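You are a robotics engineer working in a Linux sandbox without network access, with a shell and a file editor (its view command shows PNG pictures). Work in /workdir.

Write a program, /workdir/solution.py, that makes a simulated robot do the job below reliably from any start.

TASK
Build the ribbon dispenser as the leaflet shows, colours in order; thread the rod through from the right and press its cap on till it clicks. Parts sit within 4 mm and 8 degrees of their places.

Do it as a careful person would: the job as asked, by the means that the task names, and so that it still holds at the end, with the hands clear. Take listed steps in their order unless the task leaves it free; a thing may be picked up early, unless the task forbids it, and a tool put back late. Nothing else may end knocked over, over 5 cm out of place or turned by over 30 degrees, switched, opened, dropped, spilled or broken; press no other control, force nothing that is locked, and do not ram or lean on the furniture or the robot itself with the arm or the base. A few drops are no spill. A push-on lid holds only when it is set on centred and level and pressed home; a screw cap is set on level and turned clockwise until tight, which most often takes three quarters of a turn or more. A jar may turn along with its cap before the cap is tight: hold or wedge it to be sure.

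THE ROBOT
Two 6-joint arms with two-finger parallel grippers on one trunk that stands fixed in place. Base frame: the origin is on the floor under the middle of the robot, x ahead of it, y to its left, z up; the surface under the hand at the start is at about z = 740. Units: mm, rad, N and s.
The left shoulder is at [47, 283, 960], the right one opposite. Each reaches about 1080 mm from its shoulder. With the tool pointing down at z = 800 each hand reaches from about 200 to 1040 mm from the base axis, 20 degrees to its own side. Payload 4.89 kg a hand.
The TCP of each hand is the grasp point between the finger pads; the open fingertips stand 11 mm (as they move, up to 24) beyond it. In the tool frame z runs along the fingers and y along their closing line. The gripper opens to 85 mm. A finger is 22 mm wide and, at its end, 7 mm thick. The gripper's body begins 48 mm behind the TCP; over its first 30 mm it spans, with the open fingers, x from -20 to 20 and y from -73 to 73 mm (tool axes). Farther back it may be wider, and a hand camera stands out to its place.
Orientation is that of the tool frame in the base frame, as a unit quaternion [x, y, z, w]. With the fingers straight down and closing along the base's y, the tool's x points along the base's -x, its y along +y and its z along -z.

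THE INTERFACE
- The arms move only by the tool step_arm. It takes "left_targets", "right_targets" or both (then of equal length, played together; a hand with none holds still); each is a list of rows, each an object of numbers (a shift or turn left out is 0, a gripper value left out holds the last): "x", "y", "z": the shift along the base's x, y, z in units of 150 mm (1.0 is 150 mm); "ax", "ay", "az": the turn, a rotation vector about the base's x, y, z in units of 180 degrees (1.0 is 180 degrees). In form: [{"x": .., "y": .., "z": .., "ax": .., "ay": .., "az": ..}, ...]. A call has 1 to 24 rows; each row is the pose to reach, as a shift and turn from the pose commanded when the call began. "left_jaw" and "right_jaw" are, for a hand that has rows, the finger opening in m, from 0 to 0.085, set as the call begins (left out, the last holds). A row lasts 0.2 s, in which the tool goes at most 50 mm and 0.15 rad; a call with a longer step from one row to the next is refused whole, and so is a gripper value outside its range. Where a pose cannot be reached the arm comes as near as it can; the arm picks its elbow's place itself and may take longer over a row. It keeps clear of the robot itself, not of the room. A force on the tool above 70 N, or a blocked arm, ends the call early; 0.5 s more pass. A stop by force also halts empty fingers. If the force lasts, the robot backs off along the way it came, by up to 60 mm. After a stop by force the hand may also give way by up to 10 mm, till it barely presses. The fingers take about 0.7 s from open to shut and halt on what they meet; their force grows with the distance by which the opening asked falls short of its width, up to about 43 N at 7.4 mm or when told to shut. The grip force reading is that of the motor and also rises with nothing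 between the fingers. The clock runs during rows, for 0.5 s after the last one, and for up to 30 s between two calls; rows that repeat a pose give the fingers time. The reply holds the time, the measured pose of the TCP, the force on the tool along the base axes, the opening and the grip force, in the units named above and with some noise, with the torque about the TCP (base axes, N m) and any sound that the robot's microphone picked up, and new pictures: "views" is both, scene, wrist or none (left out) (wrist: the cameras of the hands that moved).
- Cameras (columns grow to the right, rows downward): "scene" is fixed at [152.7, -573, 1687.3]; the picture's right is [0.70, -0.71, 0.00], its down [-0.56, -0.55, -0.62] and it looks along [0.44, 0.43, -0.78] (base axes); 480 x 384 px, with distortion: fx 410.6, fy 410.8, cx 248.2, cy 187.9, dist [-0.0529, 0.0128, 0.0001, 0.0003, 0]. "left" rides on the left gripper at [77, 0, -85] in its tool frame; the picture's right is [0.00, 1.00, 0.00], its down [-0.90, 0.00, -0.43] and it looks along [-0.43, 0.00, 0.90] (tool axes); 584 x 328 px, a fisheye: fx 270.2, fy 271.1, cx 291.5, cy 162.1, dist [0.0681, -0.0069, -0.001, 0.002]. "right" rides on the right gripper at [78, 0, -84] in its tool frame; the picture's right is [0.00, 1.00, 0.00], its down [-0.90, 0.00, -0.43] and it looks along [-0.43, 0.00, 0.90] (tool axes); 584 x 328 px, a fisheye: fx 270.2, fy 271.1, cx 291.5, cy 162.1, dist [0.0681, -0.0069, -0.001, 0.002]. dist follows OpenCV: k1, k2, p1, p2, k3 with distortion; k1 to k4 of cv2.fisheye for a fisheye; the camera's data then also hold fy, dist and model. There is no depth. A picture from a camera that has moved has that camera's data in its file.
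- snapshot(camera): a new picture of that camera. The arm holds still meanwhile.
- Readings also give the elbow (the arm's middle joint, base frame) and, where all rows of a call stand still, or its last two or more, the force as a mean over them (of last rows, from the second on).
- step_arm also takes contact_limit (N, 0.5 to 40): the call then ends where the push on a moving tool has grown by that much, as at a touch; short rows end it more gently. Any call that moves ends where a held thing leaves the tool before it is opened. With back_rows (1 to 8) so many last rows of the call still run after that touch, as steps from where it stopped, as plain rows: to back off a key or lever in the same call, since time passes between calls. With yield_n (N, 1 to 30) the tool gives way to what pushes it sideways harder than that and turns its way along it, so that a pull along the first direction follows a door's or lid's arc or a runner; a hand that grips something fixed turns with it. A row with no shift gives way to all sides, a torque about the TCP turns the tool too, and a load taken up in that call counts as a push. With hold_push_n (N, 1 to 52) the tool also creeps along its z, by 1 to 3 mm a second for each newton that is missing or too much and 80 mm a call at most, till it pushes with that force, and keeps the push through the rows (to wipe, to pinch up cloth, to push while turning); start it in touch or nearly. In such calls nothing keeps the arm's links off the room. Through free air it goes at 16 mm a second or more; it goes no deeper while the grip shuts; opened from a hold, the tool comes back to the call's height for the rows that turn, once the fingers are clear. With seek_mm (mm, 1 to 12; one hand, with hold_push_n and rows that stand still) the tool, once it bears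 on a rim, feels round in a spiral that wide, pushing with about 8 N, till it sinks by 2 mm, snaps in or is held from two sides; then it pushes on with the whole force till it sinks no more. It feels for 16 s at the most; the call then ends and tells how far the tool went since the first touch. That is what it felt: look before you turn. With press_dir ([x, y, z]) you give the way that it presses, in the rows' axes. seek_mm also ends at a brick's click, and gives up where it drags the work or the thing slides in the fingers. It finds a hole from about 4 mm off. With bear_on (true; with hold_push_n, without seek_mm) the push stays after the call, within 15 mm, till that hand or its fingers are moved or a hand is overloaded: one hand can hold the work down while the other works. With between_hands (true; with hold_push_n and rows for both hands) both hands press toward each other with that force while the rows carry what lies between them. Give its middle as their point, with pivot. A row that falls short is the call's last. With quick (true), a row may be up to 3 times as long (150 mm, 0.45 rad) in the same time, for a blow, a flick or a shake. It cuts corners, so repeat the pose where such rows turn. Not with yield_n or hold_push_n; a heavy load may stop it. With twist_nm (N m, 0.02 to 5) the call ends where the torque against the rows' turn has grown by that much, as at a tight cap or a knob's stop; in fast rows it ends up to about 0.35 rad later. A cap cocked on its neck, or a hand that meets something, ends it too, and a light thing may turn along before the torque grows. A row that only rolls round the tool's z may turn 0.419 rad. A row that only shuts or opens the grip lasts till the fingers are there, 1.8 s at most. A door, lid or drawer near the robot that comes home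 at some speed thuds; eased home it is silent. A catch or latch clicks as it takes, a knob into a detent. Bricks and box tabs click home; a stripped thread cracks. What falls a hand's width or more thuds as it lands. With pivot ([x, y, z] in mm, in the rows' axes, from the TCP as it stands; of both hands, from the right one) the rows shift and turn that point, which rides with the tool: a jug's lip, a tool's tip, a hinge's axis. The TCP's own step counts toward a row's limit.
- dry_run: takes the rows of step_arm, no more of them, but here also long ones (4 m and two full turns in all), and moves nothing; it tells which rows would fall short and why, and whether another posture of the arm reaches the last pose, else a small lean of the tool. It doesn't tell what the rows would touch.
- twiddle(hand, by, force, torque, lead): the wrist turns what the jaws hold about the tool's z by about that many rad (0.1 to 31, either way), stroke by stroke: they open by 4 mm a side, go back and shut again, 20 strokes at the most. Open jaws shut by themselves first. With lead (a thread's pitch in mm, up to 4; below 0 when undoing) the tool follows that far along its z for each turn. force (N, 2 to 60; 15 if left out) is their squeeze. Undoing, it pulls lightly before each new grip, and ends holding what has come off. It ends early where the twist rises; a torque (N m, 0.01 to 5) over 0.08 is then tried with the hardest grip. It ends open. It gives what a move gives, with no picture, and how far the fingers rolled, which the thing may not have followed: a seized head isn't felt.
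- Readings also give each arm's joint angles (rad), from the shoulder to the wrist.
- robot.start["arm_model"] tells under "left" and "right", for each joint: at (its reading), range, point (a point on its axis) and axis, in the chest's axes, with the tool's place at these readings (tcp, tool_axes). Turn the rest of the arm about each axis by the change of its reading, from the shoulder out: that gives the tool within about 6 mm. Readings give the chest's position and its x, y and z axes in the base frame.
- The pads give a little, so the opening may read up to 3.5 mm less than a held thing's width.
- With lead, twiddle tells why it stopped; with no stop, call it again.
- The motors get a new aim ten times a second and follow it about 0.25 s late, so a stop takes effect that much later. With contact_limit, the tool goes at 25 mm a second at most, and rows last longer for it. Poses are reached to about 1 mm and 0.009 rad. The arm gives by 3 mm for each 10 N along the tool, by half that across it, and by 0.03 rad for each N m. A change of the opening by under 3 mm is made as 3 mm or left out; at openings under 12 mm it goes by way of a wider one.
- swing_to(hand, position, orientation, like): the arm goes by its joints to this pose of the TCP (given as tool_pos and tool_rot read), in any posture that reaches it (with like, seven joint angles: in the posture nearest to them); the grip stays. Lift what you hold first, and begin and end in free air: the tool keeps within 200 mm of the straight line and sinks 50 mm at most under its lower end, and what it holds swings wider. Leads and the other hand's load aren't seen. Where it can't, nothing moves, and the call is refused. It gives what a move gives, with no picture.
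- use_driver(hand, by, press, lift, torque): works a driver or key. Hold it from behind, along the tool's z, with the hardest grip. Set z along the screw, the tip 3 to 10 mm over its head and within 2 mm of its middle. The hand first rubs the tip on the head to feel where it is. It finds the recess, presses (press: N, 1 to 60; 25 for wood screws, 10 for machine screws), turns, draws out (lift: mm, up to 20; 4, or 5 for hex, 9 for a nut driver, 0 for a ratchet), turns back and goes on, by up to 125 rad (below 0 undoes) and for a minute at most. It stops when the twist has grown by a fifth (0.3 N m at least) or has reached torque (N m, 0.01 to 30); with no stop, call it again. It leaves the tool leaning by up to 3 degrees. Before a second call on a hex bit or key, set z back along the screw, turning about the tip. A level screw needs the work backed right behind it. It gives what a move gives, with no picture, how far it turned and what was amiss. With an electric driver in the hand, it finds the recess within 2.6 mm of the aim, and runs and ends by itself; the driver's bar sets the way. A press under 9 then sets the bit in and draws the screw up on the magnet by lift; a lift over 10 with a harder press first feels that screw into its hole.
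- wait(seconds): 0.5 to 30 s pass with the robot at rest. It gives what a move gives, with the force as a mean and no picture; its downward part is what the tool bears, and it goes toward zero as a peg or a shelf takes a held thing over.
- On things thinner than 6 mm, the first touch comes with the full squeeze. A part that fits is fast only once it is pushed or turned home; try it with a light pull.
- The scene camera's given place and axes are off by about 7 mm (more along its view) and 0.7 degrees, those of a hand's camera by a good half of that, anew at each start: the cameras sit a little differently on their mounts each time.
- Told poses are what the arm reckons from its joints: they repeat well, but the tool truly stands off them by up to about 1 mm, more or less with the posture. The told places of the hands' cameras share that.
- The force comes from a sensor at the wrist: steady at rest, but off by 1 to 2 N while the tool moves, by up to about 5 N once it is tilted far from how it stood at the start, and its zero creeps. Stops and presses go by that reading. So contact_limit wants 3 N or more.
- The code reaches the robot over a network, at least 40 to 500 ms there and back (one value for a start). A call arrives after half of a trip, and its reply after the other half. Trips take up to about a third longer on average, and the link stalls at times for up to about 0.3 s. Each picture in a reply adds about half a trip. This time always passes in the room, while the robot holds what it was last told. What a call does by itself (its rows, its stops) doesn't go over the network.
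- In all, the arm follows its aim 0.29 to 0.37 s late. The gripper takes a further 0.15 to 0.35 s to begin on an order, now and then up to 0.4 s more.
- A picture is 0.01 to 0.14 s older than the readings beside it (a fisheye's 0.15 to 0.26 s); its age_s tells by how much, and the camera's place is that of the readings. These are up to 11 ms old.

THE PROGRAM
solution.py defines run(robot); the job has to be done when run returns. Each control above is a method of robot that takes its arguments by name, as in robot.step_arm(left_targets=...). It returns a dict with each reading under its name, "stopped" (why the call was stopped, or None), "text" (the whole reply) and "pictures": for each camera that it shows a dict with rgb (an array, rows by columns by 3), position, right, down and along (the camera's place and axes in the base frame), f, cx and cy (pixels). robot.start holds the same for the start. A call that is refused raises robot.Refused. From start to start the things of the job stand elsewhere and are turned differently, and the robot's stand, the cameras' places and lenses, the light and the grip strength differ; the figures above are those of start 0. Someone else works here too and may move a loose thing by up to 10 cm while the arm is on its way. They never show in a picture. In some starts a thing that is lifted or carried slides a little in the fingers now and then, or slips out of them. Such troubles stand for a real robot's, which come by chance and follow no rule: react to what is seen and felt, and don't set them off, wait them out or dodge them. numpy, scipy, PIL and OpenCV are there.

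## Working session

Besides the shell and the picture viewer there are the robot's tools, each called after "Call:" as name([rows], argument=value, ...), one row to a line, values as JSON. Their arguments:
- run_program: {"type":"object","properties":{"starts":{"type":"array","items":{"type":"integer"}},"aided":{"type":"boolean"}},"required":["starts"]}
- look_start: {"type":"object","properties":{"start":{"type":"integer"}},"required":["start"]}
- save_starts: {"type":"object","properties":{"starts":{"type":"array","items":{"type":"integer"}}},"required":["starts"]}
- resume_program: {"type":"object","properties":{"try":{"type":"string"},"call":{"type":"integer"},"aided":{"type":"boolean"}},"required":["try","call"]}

Start 0 reads:
clock: 0.0
left_tool_pos: [594.9, 236.4, 1076.2]
left_tool_rot: [0.0, 1.0, 0.0, 0.001]
left_contact_force: [0.0, 0.0, 0.0]
left_wrist_torque: [0.0, 0.0, 0.0]
left_finger_gap: 85.2
left_finger_force: 0.0
left_joint angles: [0.093, 0.147, 0.0, 1.583, 1.731, 1.573, 0.091]
left_elbow: [120.9, 406.9, 1380.0]
right_tool_pos: [636.3, -375.2, 1050.1]
right_tool_rot: [0.0, 1.0, -0.002, 0.0]
right_contact_force: [0.0, 0.0, 0.0]
right_wrist_torque: [0.0, 0.0, 0.0]
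right_finger_gap: 85.2
right_finger_force: 0.0
right_joint angles: [-0.155, 0.188, 0.0, 1.602, 1.791, 1.574, -0.157]
right_elbow: [140.0, -425.0, 1377.1]
chest position: [0.0, 0.2, 960.1]
chest axes: [[1.0, 0.0004, 0.0], [-0.0004, 1.0, 0.0], [0.0, 0.0, 1.0]]
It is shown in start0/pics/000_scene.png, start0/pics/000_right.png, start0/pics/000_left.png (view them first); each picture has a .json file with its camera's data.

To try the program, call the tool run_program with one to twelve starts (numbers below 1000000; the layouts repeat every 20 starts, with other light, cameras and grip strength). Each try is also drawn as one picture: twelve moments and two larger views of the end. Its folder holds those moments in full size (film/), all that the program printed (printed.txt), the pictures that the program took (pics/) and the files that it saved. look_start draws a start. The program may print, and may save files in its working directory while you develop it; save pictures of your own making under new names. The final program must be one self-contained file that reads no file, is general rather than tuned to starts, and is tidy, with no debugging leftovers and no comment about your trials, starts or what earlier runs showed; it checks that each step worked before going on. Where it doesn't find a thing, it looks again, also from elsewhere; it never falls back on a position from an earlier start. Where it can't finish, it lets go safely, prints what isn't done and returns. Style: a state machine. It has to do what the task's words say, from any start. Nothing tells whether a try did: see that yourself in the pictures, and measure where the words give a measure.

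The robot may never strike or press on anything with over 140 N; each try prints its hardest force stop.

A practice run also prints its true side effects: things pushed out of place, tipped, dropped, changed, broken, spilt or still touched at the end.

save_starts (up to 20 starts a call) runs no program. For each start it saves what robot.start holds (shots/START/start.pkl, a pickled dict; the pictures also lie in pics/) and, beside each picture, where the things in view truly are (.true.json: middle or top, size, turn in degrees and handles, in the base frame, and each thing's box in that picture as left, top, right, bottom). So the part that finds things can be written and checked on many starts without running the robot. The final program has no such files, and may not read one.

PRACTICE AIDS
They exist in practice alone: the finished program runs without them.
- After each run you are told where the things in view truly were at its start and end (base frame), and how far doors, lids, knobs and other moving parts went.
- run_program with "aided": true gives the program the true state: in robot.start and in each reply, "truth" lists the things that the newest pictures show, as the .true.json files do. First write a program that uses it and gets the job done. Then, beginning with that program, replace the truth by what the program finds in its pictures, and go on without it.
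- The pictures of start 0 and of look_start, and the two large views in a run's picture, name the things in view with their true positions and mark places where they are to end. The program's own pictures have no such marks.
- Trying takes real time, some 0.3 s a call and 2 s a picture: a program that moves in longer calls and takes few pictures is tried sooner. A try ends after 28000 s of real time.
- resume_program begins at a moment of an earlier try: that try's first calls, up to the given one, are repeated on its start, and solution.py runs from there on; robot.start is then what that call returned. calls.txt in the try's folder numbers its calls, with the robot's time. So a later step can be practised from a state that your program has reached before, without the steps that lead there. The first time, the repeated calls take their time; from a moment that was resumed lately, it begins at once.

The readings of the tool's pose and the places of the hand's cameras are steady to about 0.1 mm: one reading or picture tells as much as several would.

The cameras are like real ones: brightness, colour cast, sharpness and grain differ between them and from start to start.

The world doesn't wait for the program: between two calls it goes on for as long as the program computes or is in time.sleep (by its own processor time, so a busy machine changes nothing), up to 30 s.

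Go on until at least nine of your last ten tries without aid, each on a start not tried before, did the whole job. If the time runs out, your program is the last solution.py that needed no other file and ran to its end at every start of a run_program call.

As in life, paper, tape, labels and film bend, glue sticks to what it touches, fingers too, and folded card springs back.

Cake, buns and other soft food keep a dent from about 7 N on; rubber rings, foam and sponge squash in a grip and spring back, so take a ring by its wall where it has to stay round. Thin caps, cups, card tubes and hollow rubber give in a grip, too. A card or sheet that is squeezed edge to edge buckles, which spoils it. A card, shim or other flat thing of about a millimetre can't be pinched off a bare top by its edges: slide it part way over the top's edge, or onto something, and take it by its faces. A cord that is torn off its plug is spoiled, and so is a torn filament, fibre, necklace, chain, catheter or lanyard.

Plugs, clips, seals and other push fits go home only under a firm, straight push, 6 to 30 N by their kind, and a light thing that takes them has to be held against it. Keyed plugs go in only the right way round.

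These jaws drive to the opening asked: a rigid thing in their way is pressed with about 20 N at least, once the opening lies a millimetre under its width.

```bash
cd /workdir; ls -laR . | head -60; cat start0/pics/*.json; nproc; free -g; python3 -c "import cv2, scipy, numpy; print(cv2.__version__, scipy.__version__, numpy.__version__)"
```

```text
.:
total 16
drwxr-xr-x  4 agent agent 4096 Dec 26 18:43 .
drwxr-xr-x 22 root  root  4096 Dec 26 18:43 ..
drwxr-xr-x  2 agent agent 4096 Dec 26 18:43 pics
drwxr-xr-x  3 agent agent 4096 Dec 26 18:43 start0

./pics:
total 8
drwxr-xr-x 2 agent agent 4096 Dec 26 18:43 .
drwxr-xr-x 4 agent agent 4096 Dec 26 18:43 ..

./start0:
total 12
drwxr-xr-x 3 agent agent 4096 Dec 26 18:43 .
drwxr-xr-x 4 agent agent 4096 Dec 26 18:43 ..
drwxr-xr-x 2 agent agent 4096 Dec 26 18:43 pics

./start0/pics:
total 828
drwxr-xr-x 2 agent agent   4096 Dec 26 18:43 .
drwxr-xr-x 3 agent agent   4096 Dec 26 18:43 ..
-rw-r--r-- 1 agent agent    270 Jan  1  1970 000_left.json
-rw-r--r-- 1 agent agent 249474 Jan  1  1970 000_left.png
-rw-r--r-- 1 agent agent    264 Jan  1  1970 000_right.json
-rw-r--r-- 1 agent agent 273526 Jan  1  1970 000_right.png
-rw-r--r-- 1 agent agent    274 Jan  1  1970 000_scene.json
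-rw-r--r-- 1 agent agent 300617 Jan  1  1970 000_scene.png
{"position": [517.9, 236.7, 1160.0], "right": [0.0014, 1.0, -0.0007], "down": [0.9021, -0.0009, 0.4315], "along": [0.4315, -0.0012, -0.9021], "f": 270.2, "cx": 291.5, "cy": 162.1, "fy": 271.1, "dist": [0.0681, -0.0069, -0.001, 0.002], "model": "fisheye", "age_s": 0.202}{"position": [557.8, -374.9, 1133.8], "right": [-0.0, 1.0, -0.0041], "down": [0.9028, 0.0018, 0.43], "along": [0.43, -0.0037, -0.9028], "f": 270.2, "cx": 291.5, "cy": 162.1, "fy": 271.1, "dist": [0.0681, -0.0069, -0.001, 0.002], "model": "fisheye", "age_s": 0.193}{"position": [152.7, -573.0, 1687.3], "right": [0.6995, -0.7146, 0.0], "down": [-0.5597, -0.5479, -0.6217], "along": [0.4443, 0.4349, -0.7832], "f": 410.6, "cx": 248.2, "cy": 187.9, "fy": 410.8, "dist": [-0.0529, 0.0128, 0.0001, 0.0003, 0], "model": "radial", "age_s": 0.11}2
               total        used        free      shared  buff/cache   available
Mem:               3           0           3           0           0           3
Swap:              0           0           0
4.12.0 1.16.1 2.3.5
```

View /workdir/start0/pics/000_scene.png

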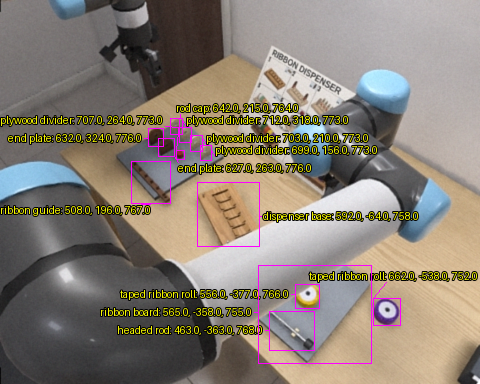

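View /workdir/start0/pics/000_right.png

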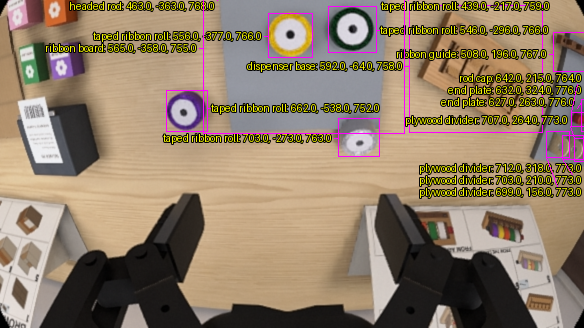

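View /workdir/start0/pics/000_left.png

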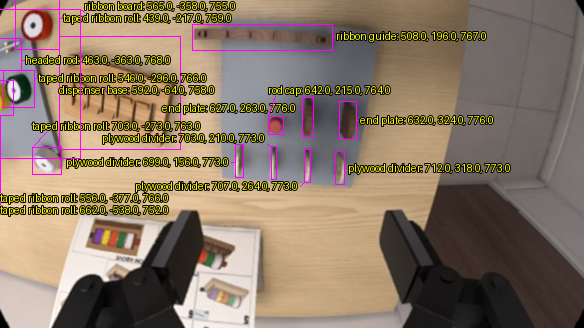

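Call:
save_starts(starts=[0,1,2,3,4,5,6,7,8,9,10,11,12,13,14,15,16,17,18,19])

```text
shots/0: start.pkl, pics/000_scene.true.json, pics/000_right.true.json, pics/000_left.true.json
shots/1: start.pkl, pics/000_scene.true.json, pics/000_right.true.json, pics/000_left.true.json
shots/2: start.pkl, pics/000_scene.true.json, pics/000_right.true.json, pics/000_left.true.json
shots/3: start.pkl, pics/000_scene.true.json, pics/000_right.true.json, pics/000_left.true.json
shots/4: start.pkl, pics/000_scene.true.json, pics/000_right.true.json, pics/000_left.true.json
shots/5: start.pkl, pics/000_scene.true.json, pics/000_right.true.json, pics/000_left.true.json
shots/6: start.pkl, pics/000_scene.true.json, pics/000_right.true.json, pics/000_left.true.json
shots/7: start.pkl, pics/000_scene.true.json, pics/000_right.true.json, pics/000_left.true.json
shots/8: start.pkl, pics/000_scene.true.json, pics/000_right.true.json, pics/000_left.true.json
shots/9: start.pkl, pics/000_scene.true.json, pics/000_right.true.json, pics/000_left.true.json
shots/10: start.pkl, pics/000_scene.true.json, pics/000_right.true.json, pics/000_left.true.json
shots/11: start.pkl, pics/000_scene.true.json, pics/000_right.true.json, pics/000_left.true.json
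shots/12: start.pkl, pics/000_scene.true.json, pics/000_right.true.json, pics/000_left.true.json
shots/13: start.pkl, pics/000_scene.true.json, pics/000_right.true.json, pics/000_left.true.json
shots/14: start.pkl, pics/000_scene.true.json, pics/000_right.true.json, pics/000_left.true.json
shots/15: start.pkl, pics/000_scene.true.json, pics/000_right.true.json, pics/000_left.true.json
shots/16: start.pkl, pics/000_scene.true.json, pics/000_right.true.json, pics/000_left.true.json
shots/17: start.pkl, pics/000_scene.true.json, pics/000_right.true.json, pics/000_left.true.json
shots/18: start.pkl, pics/000_scene.true.json, pics/000_right.true.json, pics/000_left.true.json
shots/19: start.pkl, pics/000_scene.true.json, pics/000_right.true.json, pics/000_left.true.json
```

```bash
cd /workdir; ls shots/0 shots/0/pics; for c in scene right left; do echo $c; cat shots/0/pics/000_$c.true.json; echo; done; python3 -c "
import pickle
d=pickle.load(open('shots/0/start.pkl','rb'))
for k,v in d.items():
    if k=='pictures':
        for c,p in v.items(): print(c,{a:(b.shape if hasattr(b,'shape') and a=='rgb' else b) for a,b in p.items()})
    else: print(k,repr(v))
"
```

```text
shots/0:
pics
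start.pkl

shots/0/pics:
000_left.json
000_left.png
000_left.true.json
000_right.json
000_right.png
000_right.true.json
000_scene.json
000_scene.png
000_scene.true.json
scene
{"time_s": 0.0, "things": [{"name": "dispenser base", "centre": [592.0, -64.0, 758.0], "size": [210.0, 110.0, 36.0], "yaw": -110.0, "tilt": 0, "foot_top_z": [740.0, 776.0], "box": [197, 182, 259, 246]}, {"name": "end plate", "centre": [632.0, 324.0, 776.0], "size": [8.0, 50.0, 63.0], "yaw": -94.0, "tilt": 0, "foot_top_z": [744.0, 807.0], "box": [148, 128, 163, 146]}, {"name": "end plate", "centre": [627.0, 263.0, 776.0], "size": [8.0, 50.0, 63.0], "yaw": -94.0, "tilt": 0, "foot_top_z": [744.0, 807.0], "box": [158, 138, 174, 156]}, {"name": "plywood divider", "centre": [712.0, 318.0, 773.0], "size": [4.0, 40.0, 58.0], "yaw": -94.0, "tilt": 0, "foot_top_z": [744.0, 802.0], "box": [170, 118, 182, 134]}, {"name": "plywood divider", "centre": [707.0, 264.0, 773.0], "size": [4.0, 40.0, 58.0], "yaw": -94.0, "tilt": 0, "foot_top_z": [744.0, 802.0], "box": [179, 127, 191, 142]}, {"name": "plywood divider", "centre": [703.0, 210.0, 773.0], "size": [4.0, 40.0, 58.0], "yaw": -94.0, "tilt": 0, "foot_top_z": [744.0, 802.0], "box": [190, 135, 202, 151]}, {"name": "plywood divider", "centre": [699.0, 156.0, 773.0], "size": [4.0, 40.0, 58.0], "yaw": -94.0, "tilt": 0, "foot_top_z": [744.0, 802.0], "box": [200, 145, 211, 160]}, {"name": "taped ribbon roll", "centre": [703.0, -273.0, 763.0], "size": [57.0, 57.0, 25.0], "yaw": 11.0, "tilt": 25, "foot_top_z": [738.0, 788.0]}, {"name": "taped ribbon roll", "centre": [546.0, -296.0, 766.0], "size": [57.0, 57.0, 25.0], "yaw": -168.0, "tilt": 0, "foot_top_z": [754.0, 779.0]}, {"name": "taped ribbon roll", "centre": [439.0, -217.0, 759.0], "size": [57.0, 57.0, 25.0], "yaw": 5.0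, "tilt": 14, "foot_top_z": [740.0, 779.0]}, {"name": "taped ribbon roll", "centre": [556.0, -377.0, 766.0], "size": [57.0, 57.0, 25.0], "yaw": 170.0, "tilt": 0, "foot_top_z": [754.0, 779.0], "box": [295, 284, 319, 308]}, {"name": "taped ribbon roll", "centre": [662.0, -538.0, 752.0], "size": [57.0, 57.0, 25.0], "yaw": -49.0, "tilt": 0, "foot_top_z": [740.0, 765.0], "box": [373, 298, 400, 325]}, {"name": "headed rod", "centre": [463.0, -363.0, 768.0], "size": [22.0, 22.0, 202.0], "yaw": -92.0, "tilt": 90, "foot_top_z": [757.0, 779.0], "box": [269, 311, 314, 350]}, {"name": "ribbon guide", "centre": [508.0, 196.0, 767.0], "size": [196.0, 16.0, 26.0], "yaw": 86.0, "tilt": 0, "foot_top_z": [754.0, 780.0], "box": [131, 161, 170, 203]}, {"name": "rod cap", "centre": [642.0, 215.0, 764.0], "size": [22.0, 22.0, 20.0], "yaw": 139.0, "tilt": 0, "foot_top_z": [754.0, 774.0], "box": [176, 150, 184, 159]}, {"name": "ribbon board", "centre": [565.0, -358.0, 755.0], "size": [230.0, 260.0, 30.0], "yaw": -88.0, "tilt": 0, "foot_top_z": [740.0, 770.0], "box": [258, 265, 371, 363]}]}
right
{"time_s": 0.0, "things": [{"name": "dispenser base", "centre": [592.0, -64.0, 758.0], "size": [210.0, 110.0, 36.0], "yaw": -110.0, "tilt": 0, "foot_top_z": [740.0, 776.0], "box": [409, 5, 542, 132]}, {"name": "end plate", "centre": [632.0, 324.0, 776.0], "size": [8.0, 50.0, 63.0], "yaw": -94.0, "tilt": 0, "foot_top_z": [744.0, 807.0], "box": [598, 105, 621, 134]}, {"name": "end plate", "centre": [627.0, 263.0, 776.0], "size": [8.0, 50.0, 63.0], "yaw": -94.0, "tilt": 0, "foot_top_z": [744.0, 807.0], "box": [581, 99, 610, 131]}, {"name": "plywood divider", "centre": [712.0, 318.0, 773.0], "size": [4.0, 40.0, 58.0], "yaw": -94.0, "tilt": 0, "foot_top_z": [744.0, 802.0], "box": [585, 140, 605, 163]}, {"name":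 "plywood divider", "centre": [707.0, 264.0, 773.0], "size": [4.0, 40.0, 58.0], "yaw": -94.0, "tilt": 0, "foot_top_z": [744.0, 802.0], "box": [574, 138, 595, 161]}, {"name": "plywood divider", "centre": [703.0, 210.0, 773.0], "size": [4.0, 40.0, 58.0], "yaw": -94.0, "tilt": 0, "foot_top_z": [744.0, 802.0], "box": [562, 135, 583, 159]}, {"name": "plywood divider", "centre": [699.0, 156.0, 773.0], "size": [4.0, 40.0, 58.0], "yaw": -94.0, "tilt": 0, "foot_top_z": [744.0, 802.0], "box": [546, 131, 569, 157]}, {"name": "taped ribbon roll", "centre": [703.0, -273.0, 763.0], "size": [57.0, 57.0, 25.0], "yaw": 11.0, "tilt": 25, "foot_top_z": [738.0, 788.0], "box": [338, 118, 379, 156]}, {"name": "taped ribbon roll", "centre": [546.0, -296.0, 766.0], "size": [57.0, 57.0, 25.0], "yaw": -168.0, "tilt": 0, "foot_top_z": [754.0, 779.0], "box": [328, 6, 376, 52]}, {"name": "taped ribbon roll", "centre": [439.0, -217.0, 759.0], "size": [57.0, 57.0, 25.0], "yaw": 5.0, "tilt": 14, "foot_top_z": [740.0, 779.0], "box": [381, -68, 435, -15]}, {"name": "taped ribbon roll", "centre": [556.0, -377.0, 766.0], "size": [57.0, 57.0, 25.0], "yaw": 170.0, "tilt": 0, "foot_top_z": [754.0, 779.0], "box": [268, 13, 312, 57]}, {"name": "taped ribbon roll", "centre": [662.0, -538.0, 752.0], "size": [57.0, 57.0, 25.0], "yaw": -49.0, "tilt": 0, "foot_top_z": [740.0, 765.0], "box": [166, 90, 207, 131]}, {"name": "headed rod", "centre": [463.0, -363.0, 768.0], "size": [22.0, 22.0, 202.0], "yaw": -92.0, "tilt": 90, "foot_top_z": [757.0, 779.0], "box": [221, -38, 381, -19]}, {"name": "ribbon guide", "centre": [508.0, 196.0, 767.0], "size": [196.0, 16.0, 26.0], "yaw": 86.0, "tilt": 0, "foot_top_z": [754.0, 780.0], "box": [553, 32, 615, 71]}, {"name": "rod cap", "centre": [642.0, 215.0, 764.0], "size": [22.0, 22.0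, 20.0], "yaw": 139.0, "tilt": 0, "foot_top_z": [754.0, 774.0], "box": [571, 112, 584, 126]}, {"name": "ribbon board", "centre": [565.0, -358.0, 755.0], "size": [230.0, 260.0, 30.0], "yaw": -88.0, "tilt": 0, "foot_top_z": [740.0, 770.0], "box": [203, -50, 404, 133]}]}
left
{"time_s": 0.0, "things": [{"name": "dispenser base", "centre": [592.0, -64.0, 758.0], "size": [210.0, 110.0, 36.0], "yaw": -110.0, "tilt": 0, "foot_top_z": [740.0, 776.0], "box": [59, 36, 180, 149]}, {"name": "end plate", "centre": [632.0, 324.0, 776.0], "size": [8.0, 50.0, 63.0], "yaw": -94.0, "tilt": 0, "foot_top_z": [744.0, 807.0], "box": [339, 101, 356, 139]}, {"name": "end plate", "centre": [627.0, 263.0, 776.0], "size": [8.0, 50.0, 63.0], "yaw": -94.0, "tilt": 0, "foot_top_z": [744.0, 807.0], "box": [302, 97, 313, 137]}, {"name": "plywood divider", "centre": [712.0, 318.0, 773.0], "size": [4.0, 40.0, 58.0], "yaw": -94.0, "tilt": 0, "foot_top_z": [744.0, 802.0], "box": [335, 151, 344, 184]}, {"name": "plywood divider", "centre": [707.0, 264.0, 773.0], "size": [4.0, 40.0, 58.0], "yaw": -94.0, "tilt": 0, "foot_top_z": [744.0, 802.0], "box": [304, 149, 310, 182]}, {"name": "plywood divider", "centre": [703.0, 210.0, 773.0], "size": [4.0, 40.0, 58.0], "yaw": -94.0, "tilt": 0, "foot_top_z": [744.0, 802.0], "box": [271, 146, 276, 179]}, {"name": "plywood divider", "centre": [699.0, 156.0, 773.0], "size": [4.0, 40.0, 58.0], "yaw": -94.0, "tilt": 0, "foot_top_z": [744.0, 802.0], "box": [235, 144, 243, 177]}, {"name": "taped ribbon roll", "centre": [703.0, -273.0, 763.0], "size": [57.0, 57.0, 25.0], "yaw": 11.0, "tilt": 25, "foot_top_z": [738.0, 788.0], "box": [32, 147, 61, 174]}, {"name": "taped ribbon roll", "centre": [546.0, -296.0, 766.0], "size": [57.0, 57.0, 25.0], "yaw": -168.0, "tilt": 0, "foot_top_z":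 [754.0, 779.0], "box": [3, 70, 34, 107]}, {"name": "taped ribbon roll", "centre": [439.0, -217.0, 759.0], "size": [57.0, 57.0, 25.0], "yaw": 5.0, "tilt": 14, "foot_top_z": [740.0, 779.0], "box": [15, -1, 59, 49]}, {"name": "taped ribbon roll", "centre": [556.0, -377.0, 766.0], "size": [57.0, 57.0, 25.0], "yaw": 170.0, "tilt": 0, "foot_top_z": [754.0, 779.0], "box": [-16, 80, 13, 115]}, {"name": "taped ribbon roll", "centre": [662.0, -538.0, 752.0], "size": [57.0, 57.0, 25.0], "yaw": -49.0, "tilt": 0, "foot_top_z": [740.0, 765.0], "box": [-28, 131, -7, 157]}, {"name": "headed rod", "centre": [463.0, -363.0, 768.0], "size": [22.0, 22.0, 202.0], "yaw": -92.0, "tilt": 90, "foot_top_z": [757.0, 779.0], "box": [-31, 38, 21, 70]}, {"name": "ribbon guide", "centre": [508.0, 196.0, 767.0], "size": [196.0, 16.0, 26.0], "yaw": 86.0, "tilt": 0, "foot_top_z": [754.0, 780.0], "box": [192, 24, 332, 50]}, {"name": "rod cap", "centre": [642.0, 215.0, 764.0], "size": [22.0, 22.0, 20.0], "yaw": 139.0, "tilt": 0, "foot_top_z": [754.0, 774.0], "box": [268, 116, 283, 134]}, {"name": "ribbon board", "centre": [565.0, -358.0, 755.0], "size": [230.0, 260.0, 30.0], "yaw": -88.0, "tilt": 0, "foot_top_z": [740.0, 770.0], "box": [-39, 9, 80, 158]}]}
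stopped None
text 'clock: 0.0\nleft_tool_pos: [594.9, 236.4, 1076.2]\nleft_tool_rot: [0.0, 1.0, 0.0, 0.001]\nleft_contact_force: [0.0, 0.0, 0.0]\nleft_wrist_torque: [0.0, 0.0, 0.0]\nleft_finger_gap: 85.2\nleft_finger_force: 0.0\nleft_joint angles: [0.093, 0.147, 0.0, 1.583, 1.731, 1.573, 0.091]\nleft_elbow: [120.9, 406.9, 1380.0]\nright_tool_pos: [636.3, -375.2, 1050.1]\nright_tool_rot: [0.0, 1.0, -0.002, 0.0]\nright_contact_force: [0.0, 0.0, 0.0]\nright_wrist_torque: [0.0, 0.0, 0.0]\nright_finger_gap: 85.2\nright_finger_force: 0.0\nright_joint angles: [-0.155, 0.188, 0.0, 1.602, 1.791, 1.574, -0.157]\nright_elbow: [140.0, -425.0, 1377.1]\nchest position: [0.0, 0.2, 960.1]\nchest axes: [[1.0, 0.0004, 0.0], [-0.0004, 1.0, 0.0], [0.0, 0.0, 1.0]]'
clock 0.0
left_tool_pos [594.9, 236.4, 1076.2]
left_tool_rot [0.0, 1.0, 0.0, 0.001]
left_contact_force [0.0, 0.0, 0.0]
left_wrist_torque [0.0, 0.0, 0.0]
left_finger_gap 85.2
left_finger_force 0.0
left_joint angles [0.093, 0.147, 0.0, 1.583, 1.731, 1.573, 0.091]
left_elbow [120.9, 406.9, 1380.0]
right_tool_pos [636.3, -375.2, 1050.1]
right_tool_rot [0.0, 1.0, -0.002, 0.0]
right_contact_force [0.0, 0.0, 0.0]
right_wrist_torque [0.0, 0.0, 0.0]
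right_finger_gap 85.2
right_finger_force 0.0
right_joint angles [-0.155, 0.188, 0.0, 1.602, 1.791, 1.574, -0.157]
right_elbow [140.0, -425.0, 1377.1]
chest position [0.0, 0.2, 960.1]
chest axes [[1.0, 0.0004, 0.0], [-0.0004, 1.0, 0.0], [0.0, 0.0, 1.0]]
scene {'position': array([ 152.7, -573. , 1687.3]), 'right': array([ 0.6995, -0.7146,  0.    ]), 'down': array([-0.5597, -0.5479, -0.6217]), 'along': array([ 0.4443,  0.4349, -0.7832]), 'f': 410.6, 'cx': 248.2, 'cy': 187.9, 'fy': 410.8, 'dist': array([-0.0529,  0.0128,  0.0001,  0.0003,  0.    ]), 'model': 'radial', 'age_s': 0.11, 'rgb': (384, 480, 3)}
right {'position': array([ 557.8, -374.9, 1133.8]), 'right': array([-0.    ,  1.    , -0.0041]), 'down': array([0.9028, 0.0018, 0.43  ]), 'along': array([ 0.43  , -0.0037, -0.9028]), 'f': 270.2, 'cx': 291.5, 'cy': 162.1, 'fy': 271.1, 'dist': array([ 0.0681, -0.0069, -0.001 ,  0.002 ]), 'model': 'fisheye', 'age_s': 0.193, 'rgb': (328, 584, 3)}
left {'position': array([ 517.9,  236.7, 1160. ]), 'right': array([ 1.4e-03,  1.0e+00, -7.0e-04]), 'down': array([ 9.021e-01, -9.000e-04,  4.315e-01]), 'along': array([ 0.4315, -0.0012, -0.9021]), 'f': 270.2, 'cx': 291.5, 'cy': 162.1, 'fy': 271.1, 'dist': array([ 0.0681, -0.0069, -0.001 ,  0.002 ]), 'model': 'fisheye', 'age_s': 0.202, 'rgb': (328, 584, 3)}
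arm_model {'left': {'at': [0.09198, 0.14696, 0.0, 1.58336, 1.73189, 1.57167, 0.09076], 'range': [[-2.96706, 2.96706], [-1.65806, 1.95477], [0.0, 0.0], [0.03491, 2.86234], [-1.15192, 4.76475], [-2.96706, 2.96706], [-3.05433, 3.05433]], 'point': [[60.0, 420.0, 0.0], [47.3, 282.6, 0.0], [47.3, 282.6, 0.0], [121.4, 407.3, 420.4], [506.8, 371.8, 358.1], [495.1, 245.3, 358.1], [594.8, 236.2, 258.2]], 'axis': [[0.0, 0.0, -1.0], [0.0918, 0.9958, 0.0], [0.0, 0.0, 0.0], [0.0918, 0.9958, 0.0], [-0.0918, -0.9958, 0.0], [0.9958, -0.0918, 0.0014], [-0.0015, -0.0008, 1.0]], 'slides': [False, False, False, False, False, False, False], 'tcp': [595.0, 236.4, 116.2], 'tool_axes': [[-1.0, 0.0012, -0.0015], [0.0012, 1.0, 0.0008], [0.0015, 0.0008, -1.0]]}, 'right': {'at': [-0.15586, 0.18832, 0.0, 1.60221, 1.79088, 1.57341, -0.15621], 'range': [[-2.96706, 2.96706], [-1.65806, 1.95477], [0.0, 0.0], [0.03491, 2.86234], [-1.15192, 4.76475], [-2.96706, 2.96706], [-3.05433, 3.05433]], 'point': [[60.0, -420.0, 0.0], [81.4, -283.7, 0.0], [81.4, -283.7, 0.0], [139.7, -425.4, 417.5], [517.6, -484.8, 332.0], [537.3, -359.4, 332.0], [636.1, -375.1, 232.1]], 'axis': [[0.0, 0.0, 1.0], [0.1552, 0.9879, 0.0], [0.0, 0.0, 0.0], [0.1552, 0.9879, 0.0], [-0.1552, -0.9879, 0.0], [-0.9879, 0.1552, -0.0004], [0.0, -0.0027, -1.0]], 'slides': [False, False, False, False, False, False, False], 'tcp': [636.1, -375.5, 90.0], 'tool_axes': [[-1.0, -0.0004, 0.0], [-0.0004, 1.0, -0.0027], [0.0, -0.0027, -1.0]]}}
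```

```bash
cd /workdir; mkdir -p v; cat > tools.py <<'E'
import numpy as np, cv2, json, pickle
from PIL import Image
def sheet(files, out, cols, scale=1):
    ims=[np.array(Image.open(f).convert('RGB')) if isinstance(f,str) else f for f in files]
    ims=[cv2.resize(i,None,fx=scale,fy=scale,interpolation=cv2.INTER_CUBIC if scale>=1 else cv2.INTER_AREA) for i in ims]
    h=max(i.shape[0] for i in ims); w=max(i.shape[1] for i in ims)
    rows=(len(ims)+cols-1)//cols
    S=np.zeros((rows*h,cols*w,3),np.uint8)
    for k,i in enumerate(ims):
        S[k//cols*h:k//cols*h+i.shape[0],k%cols*w:k%cols*w+i.shape[1]]=i
    Image.fromarray(S).save(out)
E
python3 -c "
from tools import *
sheet([f'shots/{s}/pics/000_scene.png' for s in range(12)],'v/a.png',4,1)
sheet([f'shots/0/pics/000_{c}.png' for c in ['left','right']],'v/b.png',1,2.5)
"
```

```text
(no output)
```

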